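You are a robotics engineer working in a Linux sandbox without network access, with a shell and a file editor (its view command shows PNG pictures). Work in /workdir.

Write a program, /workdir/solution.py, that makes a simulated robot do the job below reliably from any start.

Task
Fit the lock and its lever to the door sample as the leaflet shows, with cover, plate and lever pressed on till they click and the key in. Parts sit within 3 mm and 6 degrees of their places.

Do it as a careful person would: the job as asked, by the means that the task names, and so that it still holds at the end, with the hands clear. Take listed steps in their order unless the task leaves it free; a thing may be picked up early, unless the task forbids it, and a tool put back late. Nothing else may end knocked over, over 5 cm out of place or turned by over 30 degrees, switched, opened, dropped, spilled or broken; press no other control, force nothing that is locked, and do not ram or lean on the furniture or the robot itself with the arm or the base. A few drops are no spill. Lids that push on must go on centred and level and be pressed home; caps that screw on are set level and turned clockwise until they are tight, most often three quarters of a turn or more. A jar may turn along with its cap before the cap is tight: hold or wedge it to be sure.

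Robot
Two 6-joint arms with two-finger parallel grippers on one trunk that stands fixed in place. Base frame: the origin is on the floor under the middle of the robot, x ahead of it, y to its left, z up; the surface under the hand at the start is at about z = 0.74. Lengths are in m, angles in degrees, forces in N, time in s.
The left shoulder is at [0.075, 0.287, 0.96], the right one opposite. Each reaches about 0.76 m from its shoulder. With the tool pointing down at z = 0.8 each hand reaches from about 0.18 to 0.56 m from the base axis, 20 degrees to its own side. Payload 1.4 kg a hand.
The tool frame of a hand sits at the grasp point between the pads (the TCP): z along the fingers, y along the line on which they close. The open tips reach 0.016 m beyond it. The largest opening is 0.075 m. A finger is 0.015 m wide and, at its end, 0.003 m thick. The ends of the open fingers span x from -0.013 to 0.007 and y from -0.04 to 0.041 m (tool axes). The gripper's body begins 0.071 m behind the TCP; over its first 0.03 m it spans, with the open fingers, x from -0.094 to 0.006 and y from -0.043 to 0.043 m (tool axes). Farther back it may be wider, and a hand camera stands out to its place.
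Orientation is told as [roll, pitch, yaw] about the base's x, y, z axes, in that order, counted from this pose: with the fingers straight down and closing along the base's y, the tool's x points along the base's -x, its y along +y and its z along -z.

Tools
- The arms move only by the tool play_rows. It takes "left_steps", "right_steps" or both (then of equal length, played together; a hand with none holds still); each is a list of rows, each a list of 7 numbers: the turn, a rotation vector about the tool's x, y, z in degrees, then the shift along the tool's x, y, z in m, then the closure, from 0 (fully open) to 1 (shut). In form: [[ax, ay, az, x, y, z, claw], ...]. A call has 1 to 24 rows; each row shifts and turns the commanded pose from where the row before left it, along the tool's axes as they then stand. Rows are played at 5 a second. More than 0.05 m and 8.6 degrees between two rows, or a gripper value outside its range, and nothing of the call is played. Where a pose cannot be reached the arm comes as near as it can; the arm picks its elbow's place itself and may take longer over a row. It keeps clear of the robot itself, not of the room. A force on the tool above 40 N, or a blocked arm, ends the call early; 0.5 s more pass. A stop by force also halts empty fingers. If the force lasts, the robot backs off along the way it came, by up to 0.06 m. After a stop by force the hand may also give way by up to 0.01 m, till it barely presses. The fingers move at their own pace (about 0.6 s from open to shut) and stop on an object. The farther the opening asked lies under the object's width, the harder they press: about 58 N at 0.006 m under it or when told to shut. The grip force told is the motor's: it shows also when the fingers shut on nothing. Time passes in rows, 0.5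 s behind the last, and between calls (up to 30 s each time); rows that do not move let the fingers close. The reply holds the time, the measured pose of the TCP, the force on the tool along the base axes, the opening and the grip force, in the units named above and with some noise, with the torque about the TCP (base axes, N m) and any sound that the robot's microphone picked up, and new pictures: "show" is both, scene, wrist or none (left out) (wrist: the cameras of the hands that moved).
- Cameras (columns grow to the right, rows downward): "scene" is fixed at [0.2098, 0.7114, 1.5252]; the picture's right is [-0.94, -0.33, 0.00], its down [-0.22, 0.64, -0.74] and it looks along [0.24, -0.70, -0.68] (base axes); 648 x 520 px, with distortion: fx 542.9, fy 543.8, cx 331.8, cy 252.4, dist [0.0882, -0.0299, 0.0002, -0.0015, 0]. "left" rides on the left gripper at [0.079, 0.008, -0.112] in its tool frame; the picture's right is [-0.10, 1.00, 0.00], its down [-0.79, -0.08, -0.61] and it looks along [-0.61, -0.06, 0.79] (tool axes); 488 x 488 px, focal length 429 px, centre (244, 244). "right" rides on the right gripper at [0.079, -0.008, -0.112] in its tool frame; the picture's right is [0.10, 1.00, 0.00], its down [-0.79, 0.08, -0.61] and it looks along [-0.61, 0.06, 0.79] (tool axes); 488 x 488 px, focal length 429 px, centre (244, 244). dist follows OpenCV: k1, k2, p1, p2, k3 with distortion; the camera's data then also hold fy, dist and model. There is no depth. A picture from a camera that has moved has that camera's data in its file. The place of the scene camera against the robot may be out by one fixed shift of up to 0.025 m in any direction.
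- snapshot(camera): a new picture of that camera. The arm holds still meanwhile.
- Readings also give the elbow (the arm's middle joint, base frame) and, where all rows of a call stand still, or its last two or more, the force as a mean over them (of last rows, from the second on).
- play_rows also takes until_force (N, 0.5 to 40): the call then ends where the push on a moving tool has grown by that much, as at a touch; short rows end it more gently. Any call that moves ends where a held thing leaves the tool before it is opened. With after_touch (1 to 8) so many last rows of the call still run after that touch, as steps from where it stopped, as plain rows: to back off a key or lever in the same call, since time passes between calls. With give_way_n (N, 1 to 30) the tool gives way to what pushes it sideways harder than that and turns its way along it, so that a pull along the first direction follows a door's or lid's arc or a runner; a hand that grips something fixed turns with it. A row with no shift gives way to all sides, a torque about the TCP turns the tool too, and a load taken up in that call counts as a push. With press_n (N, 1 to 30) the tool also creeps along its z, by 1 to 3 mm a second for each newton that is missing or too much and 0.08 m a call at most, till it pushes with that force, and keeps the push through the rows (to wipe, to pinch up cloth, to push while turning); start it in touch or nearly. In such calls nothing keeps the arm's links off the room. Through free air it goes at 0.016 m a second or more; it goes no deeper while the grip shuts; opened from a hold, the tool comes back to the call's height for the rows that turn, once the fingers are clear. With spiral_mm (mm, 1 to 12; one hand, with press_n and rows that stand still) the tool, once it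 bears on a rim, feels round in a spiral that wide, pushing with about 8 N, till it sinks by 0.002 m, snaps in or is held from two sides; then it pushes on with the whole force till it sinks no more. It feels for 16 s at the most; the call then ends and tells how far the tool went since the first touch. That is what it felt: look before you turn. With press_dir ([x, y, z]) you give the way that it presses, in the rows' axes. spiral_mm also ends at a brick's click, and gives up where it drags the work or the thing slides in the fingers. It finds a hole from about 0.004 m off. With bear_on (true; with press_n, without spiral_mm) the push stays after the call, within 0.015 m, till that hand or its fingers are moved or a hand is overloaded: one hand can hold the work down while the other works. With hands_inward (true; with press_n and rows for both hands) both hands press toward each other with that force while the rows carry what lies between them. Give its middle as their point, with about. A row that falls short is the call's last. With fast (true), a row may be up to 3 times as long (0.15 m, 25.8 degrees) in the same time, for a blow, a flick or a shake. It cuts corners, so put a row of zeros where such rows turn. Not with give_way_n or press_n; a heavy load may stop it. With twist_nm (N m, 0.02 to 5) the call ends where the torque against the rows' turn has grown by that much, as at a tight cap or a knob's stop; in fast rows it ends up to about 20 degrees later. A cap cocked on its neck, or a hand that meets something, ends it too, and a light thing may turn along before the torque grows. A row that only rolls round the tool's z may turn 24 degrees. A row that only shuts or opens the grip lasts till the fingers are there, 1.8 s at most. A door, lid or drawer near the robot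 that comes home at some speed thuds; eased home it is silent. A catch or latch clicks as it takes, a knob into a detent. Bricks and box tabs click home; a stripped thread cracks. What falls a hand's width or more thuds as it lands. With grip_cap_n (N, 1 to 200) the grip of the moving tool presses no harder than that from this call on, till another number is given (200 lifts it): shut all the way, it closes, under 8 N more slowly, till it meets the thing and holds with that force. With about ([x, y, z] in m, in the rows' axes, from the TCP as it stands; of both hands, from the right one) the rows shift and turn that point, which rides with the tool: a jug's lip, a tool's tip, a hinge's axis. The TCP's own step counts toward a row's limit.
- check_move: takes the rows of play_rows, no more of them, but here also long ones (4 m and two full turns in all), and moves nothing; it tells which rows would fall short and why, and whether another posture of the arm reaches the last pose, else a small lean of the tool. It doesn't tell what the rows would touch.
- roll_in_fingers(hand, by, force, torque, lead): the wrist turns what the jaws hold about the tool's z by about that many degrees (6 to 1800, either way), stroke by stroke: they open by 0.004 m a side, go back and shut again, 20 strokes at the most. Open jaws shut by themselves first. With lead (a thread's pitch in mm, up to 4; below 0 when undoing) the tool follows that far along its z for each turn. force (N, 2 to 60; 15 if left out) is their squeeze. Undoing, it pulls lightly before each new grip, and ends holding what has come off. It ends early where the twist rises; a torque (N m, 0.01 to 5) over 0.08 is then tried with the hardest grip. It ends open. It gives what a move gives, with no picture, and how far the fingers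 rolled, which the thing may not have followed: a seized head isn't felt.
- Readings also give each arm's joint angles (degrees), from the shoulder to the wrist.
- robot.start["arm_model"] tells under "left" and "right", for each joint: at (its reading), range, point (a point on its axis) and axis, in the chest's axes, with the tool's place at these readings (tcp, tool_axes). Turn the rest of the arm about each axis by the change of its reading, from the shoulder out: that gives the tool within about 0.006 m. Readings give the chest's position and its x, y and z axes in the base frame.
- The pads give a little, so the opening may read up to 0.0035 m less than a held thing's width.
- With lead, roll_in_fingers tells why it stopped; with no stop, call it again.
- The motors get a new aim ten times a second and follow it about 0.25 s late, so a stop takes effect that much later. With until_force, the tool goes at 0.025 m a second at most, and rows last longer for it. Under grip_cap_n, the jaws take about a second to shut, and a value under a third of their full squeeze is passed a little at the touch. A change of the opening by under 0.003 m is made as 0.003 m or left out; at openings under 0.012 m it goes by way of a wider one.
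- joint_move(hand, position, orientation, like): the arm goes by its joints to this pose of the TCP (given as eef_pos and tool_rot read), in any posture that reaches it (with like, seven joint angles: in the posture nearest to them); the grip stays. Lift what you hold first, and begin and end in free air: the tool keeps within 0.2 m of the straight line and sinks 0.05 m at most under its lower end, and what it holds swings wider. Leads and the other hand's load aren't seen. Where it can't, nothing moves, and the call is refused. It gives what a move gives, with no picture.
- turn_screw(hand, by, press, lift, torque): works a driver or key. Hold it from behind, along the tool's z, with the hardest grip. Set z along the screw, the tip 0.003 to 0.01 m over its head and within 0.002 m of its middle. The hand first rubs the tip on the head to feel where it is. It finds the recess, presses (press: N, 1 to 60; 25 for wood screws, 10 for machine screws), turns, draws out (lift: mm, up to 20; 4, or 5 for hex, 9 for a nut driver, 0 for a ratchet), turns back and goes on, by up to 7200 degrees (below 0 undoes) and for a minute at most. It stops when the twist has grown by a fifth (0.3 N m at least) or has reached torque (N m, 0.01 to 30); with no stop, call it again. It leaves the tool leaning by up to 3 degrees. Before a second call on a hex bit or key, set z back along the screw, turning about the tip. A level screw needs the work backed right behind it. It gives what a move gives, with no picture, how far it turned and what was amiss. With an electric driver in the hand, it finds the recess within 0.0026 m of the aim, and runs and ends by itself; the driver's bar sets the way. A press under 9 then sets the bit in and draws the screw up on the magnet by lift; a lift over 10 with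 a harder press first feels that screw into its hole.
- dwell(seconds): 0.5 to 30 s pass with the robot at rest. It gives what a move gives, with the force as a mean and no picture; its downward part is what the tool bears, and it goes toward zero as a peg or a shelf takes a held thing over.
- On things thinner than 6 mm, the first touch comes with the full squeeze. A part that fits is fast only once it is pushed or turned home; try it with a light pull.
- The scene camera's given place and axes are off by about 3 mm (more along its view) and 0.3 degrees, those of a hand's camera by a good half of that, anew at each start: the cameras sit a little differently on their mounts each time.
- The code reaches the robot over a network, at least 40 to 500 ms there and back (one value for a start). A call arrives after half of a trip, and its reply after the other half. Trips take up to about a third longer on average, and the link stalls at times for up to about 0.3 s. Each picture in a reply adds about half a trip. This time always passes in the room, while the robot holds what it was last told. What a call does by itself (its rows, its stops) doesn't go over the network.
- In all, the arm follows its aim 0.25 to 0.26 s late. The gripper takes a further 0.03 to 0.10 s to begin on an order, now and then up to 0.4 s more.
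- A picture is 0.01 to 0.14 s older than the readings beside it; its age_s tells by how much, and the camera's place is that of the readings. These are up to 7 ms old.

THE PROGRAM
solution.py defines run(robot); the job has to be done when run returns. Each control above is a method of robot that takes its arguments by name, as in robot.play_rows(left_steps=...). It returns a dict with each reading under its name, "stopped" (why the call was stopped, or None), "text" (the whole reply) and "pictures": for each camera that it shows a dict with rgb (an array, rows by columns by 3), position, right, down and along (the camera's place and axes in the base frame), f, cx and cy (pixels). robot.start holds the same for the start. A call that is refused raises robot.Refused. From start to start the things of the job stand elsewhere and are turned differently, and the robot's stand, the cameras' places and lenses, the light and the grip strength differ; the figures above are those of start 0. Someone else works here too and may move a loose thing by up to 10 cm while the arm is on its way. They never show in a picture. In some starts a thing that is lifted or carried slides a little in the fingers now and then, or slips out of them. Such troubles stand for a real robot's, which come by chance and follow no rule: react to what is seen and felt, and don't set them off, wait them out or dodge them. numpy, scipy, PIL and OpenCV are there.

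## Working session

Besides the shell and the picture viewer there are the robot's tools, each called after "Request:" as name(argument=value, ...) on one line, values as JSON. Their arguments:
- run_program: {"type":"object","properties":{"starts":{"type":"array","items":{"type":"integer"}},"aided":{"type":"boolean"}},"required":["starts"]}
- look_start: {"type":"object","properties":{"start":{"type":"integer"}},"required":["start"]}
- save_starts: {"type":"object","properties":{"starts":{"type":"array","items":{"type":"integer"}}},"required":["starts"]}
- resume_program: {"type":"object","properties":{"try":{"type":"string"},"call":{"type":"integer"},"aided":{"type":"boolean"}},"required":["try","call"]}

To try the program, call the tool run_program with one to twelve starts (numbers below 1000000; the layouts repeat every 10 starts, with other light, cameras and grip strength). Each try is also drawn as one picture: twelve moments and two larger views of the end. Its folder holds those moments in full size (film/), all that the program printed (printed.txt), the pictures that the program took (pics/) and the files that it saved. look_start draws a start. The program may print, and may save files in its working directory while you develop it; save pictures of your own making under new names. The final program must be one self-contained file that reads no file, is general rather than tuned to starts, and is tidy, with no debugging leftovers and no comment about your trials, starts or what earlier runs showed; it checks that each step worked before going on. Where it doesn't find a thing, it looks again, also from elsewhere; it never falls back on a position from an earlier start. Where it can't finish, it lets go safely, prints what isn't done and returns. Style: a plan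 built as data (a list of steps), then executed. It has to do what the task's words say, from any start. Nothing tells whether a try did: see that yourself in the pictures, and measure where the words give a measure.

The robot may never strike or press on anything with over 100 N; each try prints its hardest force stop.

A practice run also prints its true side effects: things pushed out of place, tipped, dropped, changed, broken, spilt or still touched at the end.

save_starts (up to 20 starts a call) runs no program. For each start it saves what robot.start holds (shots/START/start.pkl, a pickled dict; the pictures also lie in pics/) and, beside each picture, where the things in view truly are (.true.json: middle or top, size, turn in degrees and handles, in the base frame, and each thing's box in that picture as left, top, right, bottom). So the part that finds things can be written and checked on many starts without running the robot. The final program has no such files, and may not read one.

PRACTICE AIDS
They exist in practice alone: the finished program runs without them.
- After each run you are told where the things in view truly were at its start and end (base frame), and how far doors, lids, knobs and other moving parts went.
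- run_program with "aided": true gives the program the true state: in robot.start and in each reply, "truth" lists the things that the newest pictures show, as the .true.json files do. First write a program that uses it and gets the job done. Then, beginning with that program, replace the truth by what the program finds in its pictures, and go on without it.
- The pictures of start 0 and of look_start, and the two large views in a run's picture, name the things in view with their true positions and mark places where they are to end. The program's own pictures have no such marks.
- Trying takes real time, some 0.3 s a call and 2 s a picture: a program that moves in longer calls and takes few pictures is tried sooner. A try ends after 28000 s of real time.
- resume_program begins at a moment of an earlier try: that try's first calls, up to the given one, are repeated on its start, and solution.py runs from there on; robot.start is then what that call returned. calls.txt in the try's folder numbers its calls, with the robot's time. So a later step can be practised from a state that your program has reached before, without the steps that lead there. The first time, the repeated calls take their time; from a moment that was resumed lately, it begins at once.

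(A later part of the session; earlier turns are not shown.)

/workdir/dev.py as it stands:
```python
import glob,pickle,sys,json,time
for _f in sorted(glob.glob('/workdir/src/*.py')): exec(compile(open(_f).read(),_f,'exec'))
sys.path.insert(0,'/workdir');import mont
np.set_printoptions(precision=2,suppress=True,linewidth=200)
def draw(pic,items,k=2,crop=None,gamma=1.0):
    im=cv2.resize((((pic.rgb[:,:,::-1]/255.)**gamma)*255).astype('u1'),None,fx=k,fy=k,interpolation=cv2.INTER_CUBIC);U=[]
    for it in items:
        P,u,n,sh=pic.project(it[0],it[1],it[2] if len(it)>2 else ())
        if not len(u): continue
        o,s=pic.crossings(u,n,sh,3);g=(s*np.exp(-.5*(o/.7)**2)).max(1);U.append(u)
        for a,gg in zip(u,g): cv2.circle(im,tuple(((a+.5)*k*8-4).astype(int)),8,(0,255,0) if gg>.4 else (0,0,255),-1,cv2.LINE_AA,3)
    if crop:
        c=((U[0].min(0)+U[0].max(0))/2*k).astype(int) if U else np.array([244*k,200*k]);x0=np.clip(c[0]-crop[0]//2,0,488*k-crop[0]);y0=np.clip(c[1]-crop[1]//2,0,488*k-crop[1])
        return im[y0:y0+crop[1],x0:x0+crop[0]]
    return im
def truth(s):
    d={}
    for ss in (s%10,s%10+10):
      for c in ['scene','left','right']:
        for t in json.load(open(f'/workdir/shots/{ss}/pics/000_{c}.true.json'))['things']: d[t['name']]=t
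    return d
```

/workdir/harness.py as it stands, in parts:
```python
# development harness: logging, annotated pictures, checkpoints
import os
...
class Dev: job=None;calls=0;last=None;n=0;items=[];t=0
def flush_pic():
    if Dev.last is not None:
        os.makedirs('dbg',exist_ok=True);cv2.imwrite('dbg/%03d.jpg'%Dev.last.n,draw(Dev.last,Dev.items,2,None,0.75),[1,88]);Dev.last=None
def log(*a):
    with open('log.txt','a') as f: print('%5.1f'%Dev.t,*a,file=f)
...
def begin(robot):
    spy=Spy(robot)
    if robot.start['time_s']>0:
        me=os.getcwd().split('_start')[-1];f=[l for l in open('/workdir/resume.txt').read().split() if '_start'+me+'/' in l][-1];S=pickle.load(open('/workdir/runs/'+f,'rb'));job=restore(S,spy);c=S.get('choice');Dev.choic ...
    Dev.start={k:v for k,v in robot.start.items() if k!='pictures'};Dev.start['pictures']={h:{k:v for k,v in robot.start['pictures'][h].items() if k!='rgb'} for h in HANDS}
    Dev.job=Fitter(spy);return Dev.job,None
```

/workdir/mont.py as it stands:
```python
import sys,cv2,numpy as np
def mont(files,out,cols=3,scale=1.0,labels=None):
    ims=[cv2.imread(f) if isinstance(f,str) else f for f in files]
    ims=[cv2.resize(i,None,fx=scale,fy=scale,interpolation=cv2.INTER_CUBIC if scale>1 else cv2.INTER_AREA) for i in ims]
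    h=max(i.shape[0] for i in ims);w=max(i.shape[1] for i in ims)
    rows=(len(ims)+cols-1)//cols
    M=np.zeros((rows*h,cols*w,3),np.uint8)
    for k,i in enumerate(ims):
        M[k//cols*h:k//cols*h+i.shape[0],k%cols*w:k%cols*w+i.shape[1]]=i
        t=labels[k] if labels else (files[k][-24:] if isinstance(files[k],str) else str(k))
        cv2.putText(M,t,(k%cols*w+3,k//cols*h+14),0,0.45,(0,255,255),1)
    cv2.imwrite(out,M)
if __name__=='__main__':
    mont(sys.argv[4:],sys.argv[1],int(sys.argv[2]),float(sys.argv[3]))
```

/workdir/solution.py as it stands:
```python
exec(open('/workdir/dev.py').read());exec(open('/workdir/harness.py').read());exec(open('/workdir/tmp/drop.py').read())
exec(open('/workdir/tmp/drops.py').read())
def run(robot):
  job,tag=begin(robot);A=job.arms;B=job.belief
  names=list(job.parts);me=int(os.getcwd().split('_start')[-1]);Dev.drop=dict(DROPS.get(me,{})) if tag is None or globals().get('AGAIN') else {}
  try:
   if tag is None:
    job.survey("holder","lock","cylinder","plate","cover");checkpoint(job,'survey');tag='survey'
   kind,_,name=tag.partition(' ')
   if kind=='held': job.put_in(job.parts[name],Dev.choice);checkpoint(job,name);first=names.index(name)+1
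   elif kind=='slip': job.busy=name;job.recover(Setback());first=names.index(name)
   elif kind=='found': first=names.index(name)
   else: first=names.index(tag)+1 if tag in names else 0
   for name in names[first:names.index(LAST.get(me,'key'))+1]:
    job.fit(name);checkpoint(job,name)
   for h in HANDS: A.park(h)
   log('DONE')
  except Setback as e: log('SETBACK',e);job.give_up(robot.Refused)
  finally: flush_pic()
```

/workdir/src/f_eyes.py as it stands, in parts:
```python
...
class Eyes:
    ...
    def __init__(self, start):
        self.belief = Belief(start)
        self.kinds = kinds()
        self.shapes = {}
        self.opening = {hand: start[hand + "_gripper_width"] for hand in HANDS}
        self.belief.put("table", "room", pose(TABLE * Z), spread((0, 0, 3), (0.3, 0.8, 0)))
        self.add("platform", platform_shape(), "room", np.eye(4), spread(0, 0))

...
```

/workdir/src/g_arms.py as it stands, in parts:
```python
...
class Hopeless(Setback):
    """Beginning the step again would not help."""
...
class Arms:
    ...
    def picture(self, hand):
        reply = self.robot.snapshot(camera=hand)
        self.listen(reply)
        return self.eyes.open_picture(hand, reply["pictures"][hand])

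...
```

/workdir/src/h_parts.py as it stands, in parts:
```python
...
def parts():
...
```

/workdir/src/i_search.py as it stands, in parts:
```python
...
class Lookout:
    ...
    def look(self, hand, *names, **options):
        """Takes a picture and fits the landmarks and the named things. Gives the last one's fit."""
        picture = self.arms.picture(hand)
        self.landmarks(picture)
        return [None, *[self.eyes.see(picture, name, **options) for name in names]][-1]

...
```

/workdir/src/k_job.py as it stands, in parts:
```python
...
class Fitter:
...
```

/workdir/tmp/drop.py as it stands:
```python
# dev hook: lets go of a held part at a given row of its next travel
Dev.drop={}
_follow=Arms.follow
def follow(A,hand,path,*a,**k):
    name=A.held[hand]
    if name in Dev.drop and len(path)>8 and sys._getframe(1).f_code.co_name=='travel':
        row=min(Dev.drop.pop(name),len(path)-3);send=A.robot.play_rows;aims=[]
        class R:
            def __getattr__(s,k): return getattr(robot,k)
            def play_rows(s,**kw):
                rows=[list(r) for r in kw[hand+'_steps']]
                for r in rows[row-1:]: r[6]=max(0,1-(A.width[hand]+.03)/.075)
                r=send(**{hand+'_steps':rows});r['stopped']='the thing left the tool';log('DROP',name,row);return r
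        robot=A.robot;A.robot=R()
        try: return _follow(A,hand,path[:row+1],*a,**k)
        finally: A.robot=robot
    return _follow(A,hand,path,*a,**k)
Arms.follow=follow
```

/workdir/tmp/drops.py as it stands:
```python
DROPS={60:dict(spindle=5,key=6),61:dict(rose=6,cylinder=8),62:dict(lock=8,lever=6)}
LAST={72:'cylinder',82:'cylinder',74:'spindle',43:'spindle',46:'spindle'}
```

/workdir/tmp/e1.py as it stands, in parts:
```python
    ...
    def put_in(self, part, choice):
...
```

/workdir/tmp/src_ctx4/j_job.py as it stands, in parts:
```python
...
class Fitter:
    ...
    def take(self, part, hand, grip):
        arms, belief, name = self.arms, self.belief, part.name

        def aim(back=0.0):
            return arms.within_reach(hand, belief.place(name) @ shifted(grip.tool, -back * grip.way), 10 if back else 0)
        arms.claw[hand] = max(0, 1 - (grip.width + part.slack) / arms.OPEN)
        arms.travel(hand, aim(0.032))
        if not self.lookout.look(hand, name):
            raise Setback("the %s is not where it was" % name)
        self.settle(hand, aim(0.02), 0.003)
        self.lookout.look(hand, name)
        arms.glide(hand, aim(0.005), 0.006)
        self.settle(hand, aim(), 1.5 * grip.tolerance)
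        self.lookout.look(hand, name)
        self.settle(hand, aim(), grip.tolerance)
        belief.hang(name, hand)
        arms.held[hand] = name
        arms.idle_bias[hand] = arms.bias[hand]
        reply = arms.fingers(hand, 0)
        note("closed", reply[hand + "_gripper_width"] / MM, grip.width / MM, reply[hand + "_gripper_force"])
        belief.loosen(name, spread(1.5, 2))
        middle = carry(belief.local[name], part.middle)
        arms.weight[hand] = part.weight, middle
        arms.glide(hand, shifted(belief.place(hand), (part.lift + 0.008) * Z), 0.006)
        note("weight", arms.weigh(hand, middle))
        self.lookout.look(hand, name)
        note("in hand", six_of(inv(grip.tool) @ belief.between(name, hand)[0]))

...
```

View /workdir/runs/044_start43/film.png

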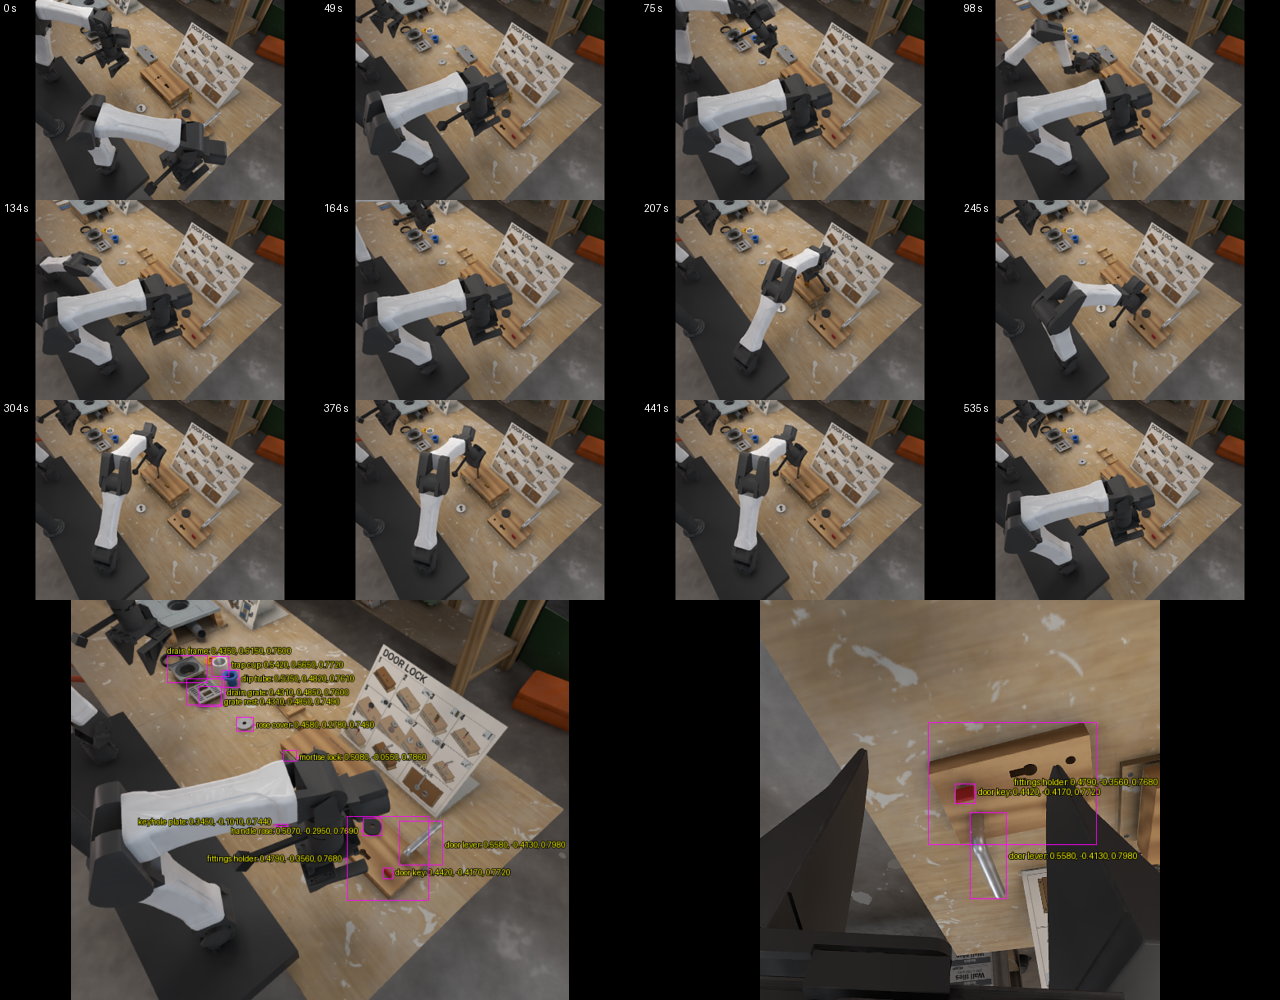

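```bash
cd /workdir && cat resume.txt | tail -5; echo 044_start43/ck_107.pkl >> resume.txt; cat > tmp/sol_x.py <<'E'
exec(open('/workdir/dev.py').read());exec(open('/workdir/harness.py').read())
_off=Fitter.off_seat
def off_seat(s,part,seat):
    r=_off(s,part,seat);A=s.arms;h=Dev.choice.hand
    log('     q',A.belief.q[h].round(1),'lag',A.lag(h).round(1),'bias',A.bias[h].round(1),'push',A.push[h].round(1),'F',A.reply[h+'_force'],A.reply[h+'_gripper_force'],A.reply[h+'_gripper_width'])
    Dev.k=getattr(Dev,'k',0)+1
    if Dev.k in(3,4,5,6,9,11):
        s.lookout.look(h,part.name) if 0 else A.picture(h)
        cv2.imwrite('s%d.png'%Dev.k,A.robot.snapshot(camera='scene')['pictures']['scene']['rgb'][:,:,::-1])
    if Dev.k>12: raise Hopeless('x')
    return r
Fitter.off_seat=off_seat
def run(robot):
  job,tag=begin(robot)
  try: job.put_in(job.parts[tag[5:]],Dev.choice)
  except Setback as e: log('SETBACK',e)
  finally: flush_pic()
E
cp tmp/sol_x.py solution.py
```

```text
030_start39/ck_234.pkl
030_start37/ck_235.pkl
```

Request:
resume_program(try="044_start43", call=107)

```text
start 43: the program ran to its end; ended at 289 s after 34 calls; force stops 0; side effects: dl spindle is still touched; picture: runs/045_start43/film.png
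truly, at the start (base frame, m): mortise lock middle [0.61, 0.215, 0.771], turned -94.0 degrees; lock cylinder middle [0.596, -0.238, 0.774], turned -128.0 degrees; square spindle middle [0.437, -0.283, 0.791], turned -88.0 degrees; handle rose middle [0.507, -0.295, 0.769], turned -88.0 degrees; door key middle [0.442, -0.417, 0.772], turned -88.0 degrees; rose cover middle [0.458, 0.278, 0.745], turned 146.0 degrees; keyhole plate middle [0.345, -0.101, 0.744], turned -118.0 degrees; door lever middle [0.558, -0.413, 0.798], turned -88.0 degrees; fittings holder middle [0.479, -0.356, 0.768], turned -88.0 degrees; lock rest middle [0.62, 0.215, 0.752], turned -94.0 degrees
truly, at the end (base frame, m): mortise lock middle [0.509, -0.055, 0.786], turned -90.0 degrees; lock cylinder middle [0.53, -0.105, 0.786], turned -90.0 degrees; square spindle middle [0.53, -0.025, 0.798], turned -89.0 degrees; handle rose middle [0.507, -0.295, 0.769], turned -88.0 degrees; door key middle [0.442, -0.417, 0.772], turned -88.0 degrees; rose cover middle [0.458, 0.278, 0.745], turned 146.0 degrees; keyhole plate middle [0.345, -0.101, 0.744], turned -118.0 degrees; door lever middle [0.558, -0.413, 0.798], turned -88.0 degrees; lock rest middle [0.623, 0.215, 0.752], turned -93.0 degrees; door lock leaflet middle [0.777, -0.168, 0.873], turned -91.0 degrees; drain grate middle [0.431, 0.485, 0.76], turned -90.0 degrees; grate rest middle [0.431, 0.485, 0.749], turned -90.0 degrees; fittings holder middle [0.479, -0.356, 0.768], turned -88.0 degrees; dip tube middle [0.535, 0.482, 0.761], turned -90.0 degrees; drain frame middle [0.435, 0.615, 0.76], turned -90.0 degrees; trap cup middle [0.542, 0.565, 0.772], turned -90.0 degrees
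```

```bash
cd /workdir && grep -v "  pic" runs/045_start43/log.txt | cut -c1-210 | tail -32; python mont.py tmp/m.png 3 0.9 runs/045_start43/dbg/03[2-7].jpg; ls runs/045_start43/dbg
```

```text
254.6   settle [-0.6 -1.1 -0.2] [0.  0.2 0.2]
254.6   settle [-2.5 -1.7 -3. ] [0.2 0.3 0.2]
256.5   settle [-0.6 -1.6 -0.5] [ 0.2  0.3 -0.1]
257.7   settle [ 2.4 -0.9  1.9] [ 0.1  0.3 -0.2]
258.9   settle [-0.3 -0.6  0.1] [-0.1 -0.1 -0. ]
261.3   off [-1.1 -0.8 51.8] [ 0.   0.2 -0.4]
261.3      q [-33.3  43.   66.6  39.9  74.5 -27. ] lag [-0.2  0.4 -0.1 -0.3 -0.2  0.2] bias [-0.1 -0.3  0.1 -0.1 -0.1 -0.1] push [0. 0. 0.] F [-2.4, -1.7, -0.6] 57.4 0.0064
263.3   off [-3.5 -1.1 37.7] [-0.4  0.4  0. ]
263.3      q [-33.5  43.5  68.9  37.6  74.5 -26.7] lag [-0.   0.5 -0.1 -0.   0.   0.3] bias [-0.1 -0.3  0.1 -0.1 -0.1 -0.1] push [-0.  -0.  -0.6] F [-0.4, -0.6, -0.1] 57.3 0.0064
265.7   off [-4.6 -1.9 19. ] [-0.5  0.6 -0. ]
265.7      q [-33.5  44.4  71.6  34.2  74.5 -26.7] lag [ 0.1  0.4 -0.2 -0.1  0.1  0.3] bias [-0.1 -0.3  0.1 -0.1 -0.1 -0.1] push [-0.  -0.  -0.6] F [2.9, 2.5, -0.5] 57.0 0.0064
269.1   off [ 1.1  1.7 12.1] [ 0.2 -0.5 -0. ]
269.1      q [-33.5  44.8  73.1  31.   74.4 -26.7] lag [ 0.3  1.2  0.7 -0.4  0.3  0.3] bias [-0.1 -0.3  0.1 -0.1 -0.1 -0.1] push [-0.  -0.  -0.6] F [-0.4, 0.3, 2.9] 57.1 0.0064
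272.2   off [ 1.6  1.7 12. ] [ 0.3 -0.7  0. ]
272.2      q [-33.5  44.7  73.5  30.6  74.4 -26.7] lag [ 0.3  1.7  1.  -1.1  0.5  0.2] bias [-0.1 -0.3  0.1 -0.1 -0.1 -0.1] push [-0.  -0.  -0.6] F [-1.6, -0.2, 5.2] 56.7 0.0064
274.8   off [ 0.3  1.3 12.1] [ 0.3 -0.4  0.2]
274.8      q [-33.5  44.6  73.4  31.   74.7 -26.5] lag [ 0.3  1.2 -0.5  1.7  0.4  0.1] bias [-0.1 -0.3  0.1 -0.1 -0.1 -0.1] push [-0.  -0.  -1.4] F [0.1, 0.0, 1.2] 56.7 0.0064
277.3   off [-0.1  0.6 11.9] [ 0.1 -0.3  0.1]
277.3      q [-33.5  44.7  73.2  31.4  74.5 -26.6] lag [ 0.3  1.3 -0.3  2.  -0.3 -0.2] bias [-0.1 -0.3  0.1 -0.1 -0.1 -0.1] push [-0.  -0.3 -1.5] F [2.1, 1.9, 2.4] 57.4 0.0064
278.9   off [ 0.6  1.4 11.7] [ 0.2 -0.1 -0.2]
278.9      q [-33.5  45.   72.5  31.7  74.4 -27. ] lag [ 0.3  0.8  0.1 -0.  -0.3 -0.4] bias [-0.1 -0.3  0.1 -0.1 -0.1 -0.1] push [ 0.6  0.3 -1.6] F [-2.1, -1.5, 0.9] 56.8 0.0064
280.5   off [-1.5 -0.1 11.7] [-0.3  0.1  1.3]
280.5      q [-33.4  44.6  73.2  31.6  75.  -25.3] lag [0.4 0.7 0.8 2.3 0.4 0.5] bias [-0.1 -0.3  0.1 -0.1 -0.1 -0.1] push [-0.8 -0.7 -1.7] F [1.1, 0.9, 1.7] 56.8 0.0064
282.9   off [ 3.6 -1.2 12.3] [-0.3 -0.7 -0.3]
282.9      q [-33.4  45.1  72.5  31.4  73.7 -26.6] lag [ 0.6  0.8  0.2 -0.3 -0.7 -0.1] bias [-0.1 -0.3  0.1 -0.1 -0.1 -0.1] push [ 1.4 -0.3 -1.8] F [1.6, 3.4, 2.4] 56.9 0.0064
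284.5   off [-1.9  2.3 12.1] [ 0.2  0.2 -1.5]
284.5      q [-33.8  45.3  71.9  33.1  74.  -28.5] lag [-0.4  1.2  0.4  2.   1.3 -0.4] bias [-0.1 -0.3  0.1 -0.1 -0.1 -0.1] push [-1.   0.6 -1.9] F [2.2, 1.8, 2.8] 57.3 0.0064
287.0   off [ 0.  -2.3 11.4] [-0.8 -0.3  1.4]
287.0      q [-33.4  44.6  73.5  31.1  74.5 -24.9] lag [ 0.8  0.6  0.6  1.2 -0.   0.6] bias [-0.1 -0.3  0.1 -0.1 -0.1 -0.1] push [ 0.4 -0.9 -2. ] F [2.7, 3.7, 2.0] 57.3 0.0064
288.6   off [-0.6  1.9 12. ] [ 0.3 -0.1  1.3]
288.6      q [-33.4  44.5  73.4  30.9  75.4 -25.5] lag [ 0.1  0.8  0.2 -0.3  1.2 -0.4] bias [-0.1 -0.3  0.1 -0.1 -0.1 -0.1] push [ 0.3  0.7 -2.1] F [4.6, 2.0, 0.8] 56.6 0.0064
288.6 SETBACK x
030.jpg
031.jpg
032.jpg
033.jpg
035.jpg
037.jpg
039.jpg
041.jpg
043.jpg
```

View /workdir/tmp/m.png

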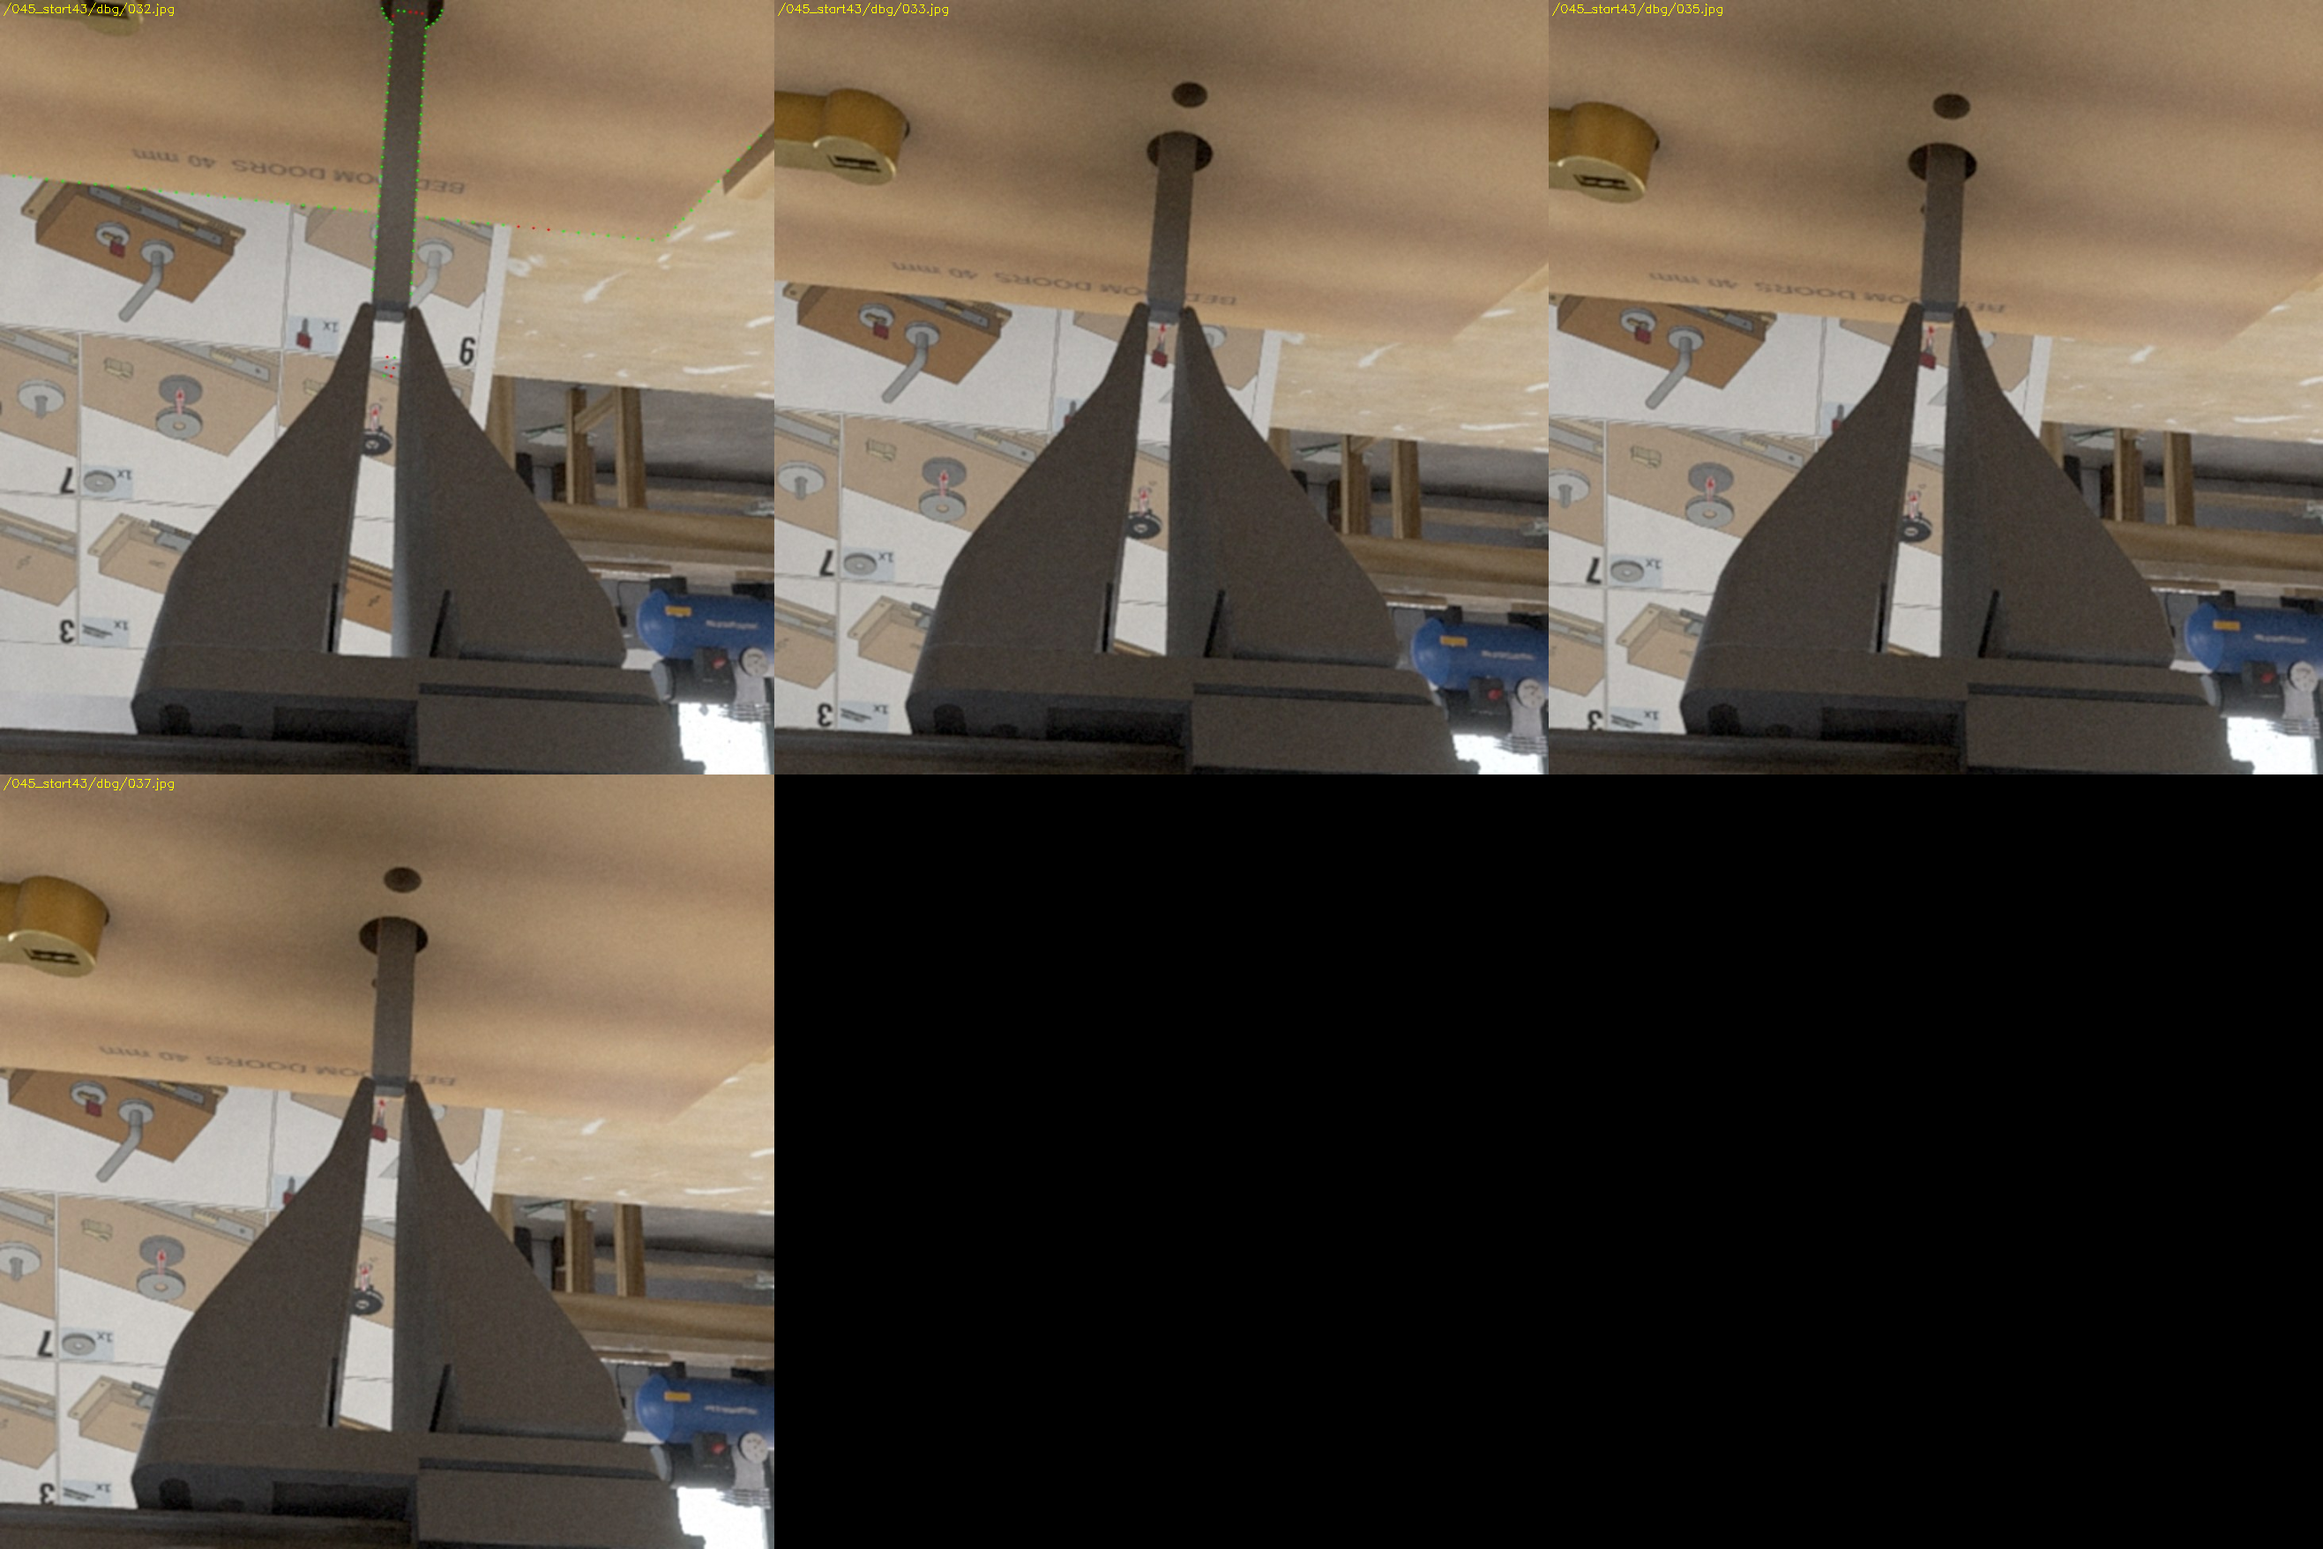

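```bash
cd /workdir && cat src/d_vision.py; grep -n "def spindle_shape" -A12 src/c_models.py; grep -n "def key_shape" -A16 src/c_models.py
```

```text
# ---------------------------------------------------------------- pictures

class Picture:
    """A hand camera's picture with its edge strengths and the shapes that block part of it."""

    def __init__(self, data):
        self.rgb = data["rgb"]
        self.focal = data["f"]
        self.centre = np.array([data["cx"], data["cy"]]) - 0.5
        self.size = np.array(self.rgb.shape[1::-1])
        self.blockers = []
        self.smooth = cv2.GaussianBlur(self.rgb.astype(np.float32), (0, 0), 0.7)
        self.level = cv2.GaussianBlur(self.smooth.mean(2), (0, 0), 4) + 25
        dx, dy = (cv2.Sobel(self.smooth, -1, *k, scale=1 / 8) / self.level[..., None] for k in ((1, 0), (0, 1)))
        self.slopes = dx, dy
        self.faint = max(0.012, 1.6 * np.median(np.sqrt((dx * dx + dy * dy).sum(2))[:170]))
        self.fields = {}
        red, green, blue = np.log(cv2.GaussianBlur(self.smooth, (0, 0), 1) + 8).transpose(2, 0, 1)
        warmth, yellow = red - blue, 1.5 * green - 0.5 * red - blue
        cool = np.clip(np.median(warmth[:170]), 0.27, 0.48) - warmth
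        yellow -= np.clip(np.median(yellow[:170]), 0.1, 0.22)
        self.tints = np.clip(np.dstack([cool / 0.33, (yellow - 0.1) / 0.15, (red - green - 0.6) / 0.3]), 0, 1)
        brass = ((yellow > 0.15) & (self.level > 55)).astype(np.uint8)
        self.paints = {"grey": (cool > 0.12) & (self.level > 70), "any": np.ones(cool.shape, bool),
                       "brass": cv2.dilate(brass, np.ones((5, 5), np.uint8)) > 0}

    def at(self, values, pixels):
        """The values under these pixels, with 0 outside the picture."""
        whole = np.clip(pixels + 0.5, 0, self.size - 1).astype(np.int32)
        return values[whole[..., 1], whole[..., 0]] * (np.abs(whole - pixels).max(-1) < 1)

    def pixels(self, points):
        return self.centre + self.focal * points[..., :2] / np.maximum(points[..., 2:], 0.01)

    def field(self, blur):
        """Per pixel: the edges' doubled direction and the way in which it gets brighter, both bounded."""
        if blur not in self.fields:
            dx, dy = self.slopes
            power = (dx * dx + dy * dy).sum(2) + (2 * self.faint) ** 2
            rise = 1 / np.sqrt(3 * (power + (4 * self.faint) ** 2))
            planes = [(dx * dx - dy * dy).sum(2) / power, 2 * (dx * dy).sum(2) / power,
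                      dx.sum(2) * rise, dy.sum(2) * rise]
            self.fields[blur] = cv2.GaussianBlur(np.dstack(planes).astype(np.float32), (0, 0), blur)
        return self.fields[blur]

    def unblocked(self, points, blockers=()):
        """Which points, given in the camera's frame, are in the picture and not behind something."""
        pixels = self.pixels(points)
        free = (points[:, 2] > 0.03) & (pixels > 3).all(1) & (pixels < self.size - 4).all(1)
        for shape, place, grow in [*self.blockers, *blockers]:
            back = inv(place)
            free[free] = ~shape.hides(carry(back, points[free]), back[:3, 3], grow)
        return free

    def open_pixels(self, blockers=()):
        """Which pixels look past the fingers and these shapes."""
        rows, columns = np.mgrid[0:self.size[1]:4, 0:self.size[0]:4] + 2.0
        rays = np.c_[(np.c_[columns.ravel(), rows.ravel()] - self.centre) / self.focal, np.ones(rows.size)]
        return self.unblocked(2 * rays, blockers).reshape(rows.shape).repeat(4, 0).repeat(4, 1)

    def project(self, shape, place, blockers=(), clip=True):
        """Points, pixels, edge normals and shades of a shape that stands at `place` in the camera's frame."""
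        eye = inv(place)[:3, 3]
        edges = shape.seen_from(eye)
        if not shape.hollow:
            edges = edges[~shape.hides(edges[:, :3], eye)]
        if clip:
            edges = edges[self.unblocked(carry(place, edges[:, :3]), blockers)]
        pixels = self.pixels(carry(place, edges[:, :3]))
        along = unit(self.pixels(carry(place, edges[:, :3] + 1e-4 * edges[:, 3:6])) - pixels + 1e-12)
        return edges[:, :3], pixels, np.c_[along[:, 1], -along[:, 0]], edges[:, 6]

    def crossings(self, pixels, normals, shades, reach, most=5):
        """Offsets and strengths of the strongest edges that lie across each normal, within reach."""
        steps = np.arange(-reach - 1, reach + 1.01, 0.5)
        along = np.c_[-normals[:, 1], normals[:, 0]]
        profile = 0
        for k in (-1.5, 0, 1.5):
            grid = ((pixels + k * along)[:, None] + steps[None, :, None] * normals[:, None]).astype(np.float32)
            profile = profile + cv2.remap(self.smooth, grid, None, cv2.INTER_CUBIC, borderMode=cv2.BORDER_REPLICATE)
        level = self.level[pixels[:, 1].astype(int), pixels[:, 0].astype(int)]
        slope = (profile[:, 2:] - profile[:, :-2]) / (3 * level[:, None, None])
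        size = np.linalg.norm(slope, axis=2)
        before, here, after = size[:, :-2], size[:, 1:-1], size[:, 2:]
        peak = (here > after) & (here >= before) & ~((shades[:, None] > 0) & (slope[:, 1:-1].sum(2) > 0))
        offsets = steps[2:-2] + 0.25 * (before - after) / np.minimum(before - 2 * here + after, -1e-9)
        order = np.argsort(-here * peak, axis=1)[:, :most]
        here, peak, offsets = (np.take_along_axis(v, order, 1) for v in (here, peak, offsets))
        strength = peak * here ** 2 / (here ** 2 + (1.5 * self.faint) ** 2) * (0.75 + 0.25 * here / (here + 0.1))
        return np.where(peak, offsets, 0), strength


class Fit:
    """Where a shape stands in a camera's frame, how well its edges agree, and what they tell."""

    def __init__(self, place, matches=(), shades=(), information=np.zeros((6, 6)), pull=np.zeros(6), depth_error=0 * Z):
        self.place, self.count = place, len(matches)
        self.quality = np.mean(matches) if self.count else 0.0
        self.merit = self.count * (self.quality - 0.35)
        holes = np.compress(shades, matches)
        self.holes = holes.mean() if len(holes) >= 10 else None
        noise = spread(0.12, 0.06) + np.pad(np.outer(depth_error, depth_error), (0, 3))
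        temper = np.linalg.inv(np.eye(6) + information @ noise)
        self.information, self.pull = temper @ information, temper @ pull

    def good(self, quality=0.42, count=30):
        return self.quality >= quality and self.count >= count

    def __repr__(self):
        return "%.2f/%d" % (self.quality, self.count) + ("" if self.holes is None else "/%.2f" % self.holes)


def pixel_slopes(picture, place, points, normals):
    """How far each edge point moves along its normal as the shape shifts and turns in its own frame."""
    seen = carry(place, points)
    pull = picture.focal / seen[:, 2:] * np.c_[normals, -(normals * seen[:, :2]).sum(1) / seen[:, 2]]
    pull = pull @ place[:3, :3]
    return np.c_[pull, np.cross(points, pull)]


def refine(picture, shape, start, expected, stiffness, blockers=(), reach=6.0):
    """Draws a shape onto the picture's edges, first loosely, then tightly, held by a prior pose."""
    place = start
    for reach, widths in ((reach, np.geomspace(reach / 2, 1.0, 6)), (3.0, (1.0, 0.8, 0.6, 0.5, 0.5))):
        points, pixels, normals, shades = picture.project(shape, place, blockers)
        if len(points) < 8:
            return Fit(place)
        offsets, strength = picture.crossings(pixels, normals, shades, reach)
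        for width in widths:
            misses = offsets - ((picture.pixels(carry(place, points)) - pixels) * normals).sum(1)[:, None]
            likely = strength * np.exp(-0.5 * (misses / width) ** 2)
            share = likely / (likely.sum(1, keepdims=True) + 0.12)
            slopes = pixel_slopes(picture, place, points, normals)
            scale = 1 / (2.0 * width) ** 2
            information = scale * (slopes.T * share.sum(1)) @ slopes
            pull = scale * slopes.T @ (share * misses).sum(1) - stiffness @ six_of(inv(expected) @ place)
            place = place @ nudge(np.linalg.solve(information + stiffness, pull))
    matches = (strength * np.exp(-0.5 * (misses / 0.7) ** 2)).max(1)
    depth_error = (points.mean(0) - inv(place)[:3, 3]) * 0.3 / np.linalg.norm(pixels.std(0))
    return Fit(place, matches, shades, information, stiffness @ six_of(inv(expected) @ place), depth_error)


def spread(shift_mm, turn_degrees):
    """The covariance of a pose with these standard deviations along and about its axes."""
    return np.diag(np.r_[np.broadcast_to(shift_mm, 3) * MM, np.radians(np.broadcast_to(turn_degrees, 3))] ** 2)


def agreement(picture, blur, pixels, normals, shades, free):
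    """The mean agreement of edge samples with the picture, for many placings at once."""
    columns, rows = (np.clip(pixels[..., k] + 0.5, 0, picture.size[k] - 1).astype(np.int32) for k in (0, 1))
    nx, ny = normals[..., 0], normals[..., 1]
    weights = np.stack([nx * nx - ny * ny, 2 * nx * ny, -1.5 * nx * shades, -1.5 * ny * shades], -1)
    values = np.einsum("...k,...k->...", picture.field(blur)[rows, columns], weights.astype(np.float32))
    visible = picture.at(free, pixels)
    return (values * visible).sum(-1) / np.maximum(visible.sum(-1), 0.7 * len(shades))


def likely_moves(sights, covariance):
    """The small moves of a shape, drawn from a covariance, that bring its edges best onto those of the pictures.

    Each sight holds a picture, the shape's place in that camera's frame and what `project` gives for it.
    """
    random, root, draws = np.random.default_rng(0), np.linalg.cholesky(covariance), np.zeros((1, 6))
    for size, blur in ((1.2, 3.0), (0.5, 2.0), (0.25, 1.2), (0.12, 1.2)):
        draws = np.repeat(draws, 900 // len(draws), 0)
        draws = draws + size * random.normal(size=draws.shape)
        moves, score = draws @ root.T, -0.001 * (draws ** 2).sum(1)
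        turns = Rotation.from_rotvec(moves[:, 3:]).as_matrix().transpose(0, 2, 1)
        for picture, place, (points, _, normals, shades) in sights:
            keep = slice(None, None, max(1, len(points) * len(sights) // 110))
            pixels = picture.pixels(carry(place, points[keep] @ turns + moves[:, None, :3]))
            score += agreement(picture, blur, pixels, normals[keep], shades[keep], picture.paints["any"]) / len(sights)
        draws = draws[np.argsort(-score)[:15]]
    return [nudge(root @ draw) for draw in draws]


def fit_near(picture, shape, expected, covariance, blockers=(), tries=4):
    """The best fit of a shape near an expected pose. Starts are drawn from the pose's covariance."""
    stiffness = np.linalg.inv(covariance)
    points, _, normals, _ = edges = picture.project(shape, expected, blockers)
    if len(points) < 8:
        return Fit(expected)
    slopes = pixel_slopes(picture, expected, points, normals)
    reach = np.sqrt(np.mean(np.einsum("ij,jk,ik->i", slopes, covariance, slopes)))
    starts = [expected]
    if reach > 1.5:
        starts += [expected @ move for move in likely_moves([(picture, expected, edges)], covariance)[:tries - 1]]
    fits = [refine(picture, shape, start, expected, stiffness, blockers, np.clip(2 * reach, 3, 7) if k == 0 else 4.0)
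            for k, start in enumerate(starts)]

    def merit(fit):
        off = six_of(inv(expected) @ fit.place)
        return fit.quality * min(1, fit.count / (0.8 * len(points))) - 0.002 * off @ stiffness @ off
    return max(fits, key=merit)


def sweep(picture, camera, kind, area, most=4):
    """Likely poses on the table of a kind of thing, anywhere in the area (x0, x1, y0, y1)."""
    free, back = picture.open_pixels(), inv(camera)
    tile = 20 * kind.step
    grid = np.stack(np.meshgrid(*[(np.arange(20) - 9.5) * kind.step] * 2, [0.0]), -1).reshape(-1, 3)
    found = []
    for x in np.arange(area[0] + tile / 2, area[1] + tile / 2, tile):
        for y in np.arange(area[2] + tile / 2, area[3] + tile / 2, tile):
            probes = carry(back, grid[:, None] + carry(kind.resting, kind.probes) + (x, y, 0))
            fitting = picture.at(picture.paints[kind.paint] & free, picture.pixels(probes)).mean(1) >= 0.7
            if not fitting.any():
                continue
            offsets = grid[fitting]
            blur = float(np.clip(np.round(kind.step * picture.focal / probes[..., 2].mean() * 1.2) / 2, 1, 4))
            for yaw in kind.yaws:
                place = flat(x, y, 0, yaw) @ kind.resting
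                points, _, normals, shades = picture.project(kind.shape, back @ place, clip=False)
                keep = slice(None, None, max(1, len(points) // 70))
                seen = carry(back @ place, points[keep])[None] + (offsets @ back[:3, :3].T)[:, None]
                score = agreement(picture, blur, picture.pixels(seen), normals[keep], shades[keep], free)
                found.append((score.max() * np.sqrt(blur), shifted(place, offsets[score.argmax()])))
    found.sort(key=lambda entry: -entry[0])
    best = []
    for _, place in found[:60]:
        if len(best) < most and all(np.dot(apart(place, other), (100, 0.05)) > 1.2 for other in best):
            best.append(place)
    return best
97:def spindle_shape():
98-    """Origin: the middle of the upper end."""
99-    s = Shape()
100-    s.box((-4, -4, -90.3), (4, 4, -1.7), step=2.5, without=("-z", "+z"))
101-    for end, shoulder, face in ((0, -1.7, Z), (-92, -90.3, -Z)):
102-        for k in range(4):
103-            out, along = turn(Z, 90 * k)[:, :2].T
104-            s.line(4 * (out - along) + shoulder * Z, 4 * (out + along) + shoulder * Z, out, unit(out + face), 1.5)
105-            s.line(2.6 * (out - along) + end * Z, 2.6 * (out + along) + end * Z, face, unit(out + face), 1.5)
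106-    return s
107-
108-
109-def rose_shape():
155:def key_shape():
156-    """Origin: the middle of the head's upper edge."""
157-    s = Shape()
158-    corners = np.array(list(product((-0.65, 0.65), (-10.25, 10.25), (-21.6, -2.1))))
159-    for a, b in combinations(corners, 2):
160-        if np.count_nonzero(a - b) == 1:
161-            s.outline(a, b, 2.2, 1.3)
162-    s.solid((corners[:, None] + 2.2 * unit([v for v in product((-1, 0, 1), repeat=3) if any(v)])).reshape(-1, 3))
163-    half = [(1.2, 7, -23.8), (1.2, 7, -30), (1.2, 4.3, -30), (1.2, 4.3, -51.3), (0.5, 1.5, -56)]
164-    blade = np.array(half + [(x, -y, z) for x, y, z in half[::-1]])
165-    for a, b in zip(blade, blade[1:]):
166-        for side in (-1, 1):
167-            s.line(a * (side, 1, 1), b * (side, 1, 1), side * X, unit(np.cross(X, b - a)), 1.3)
168-    s.block((-1.2, -7, -30), (1.2, 7, -23.8))
169-    s.solid(np.vstack([blade[2:8], blade[2:8] * (-1, 1, 1)]))
170-    return s
171-
```

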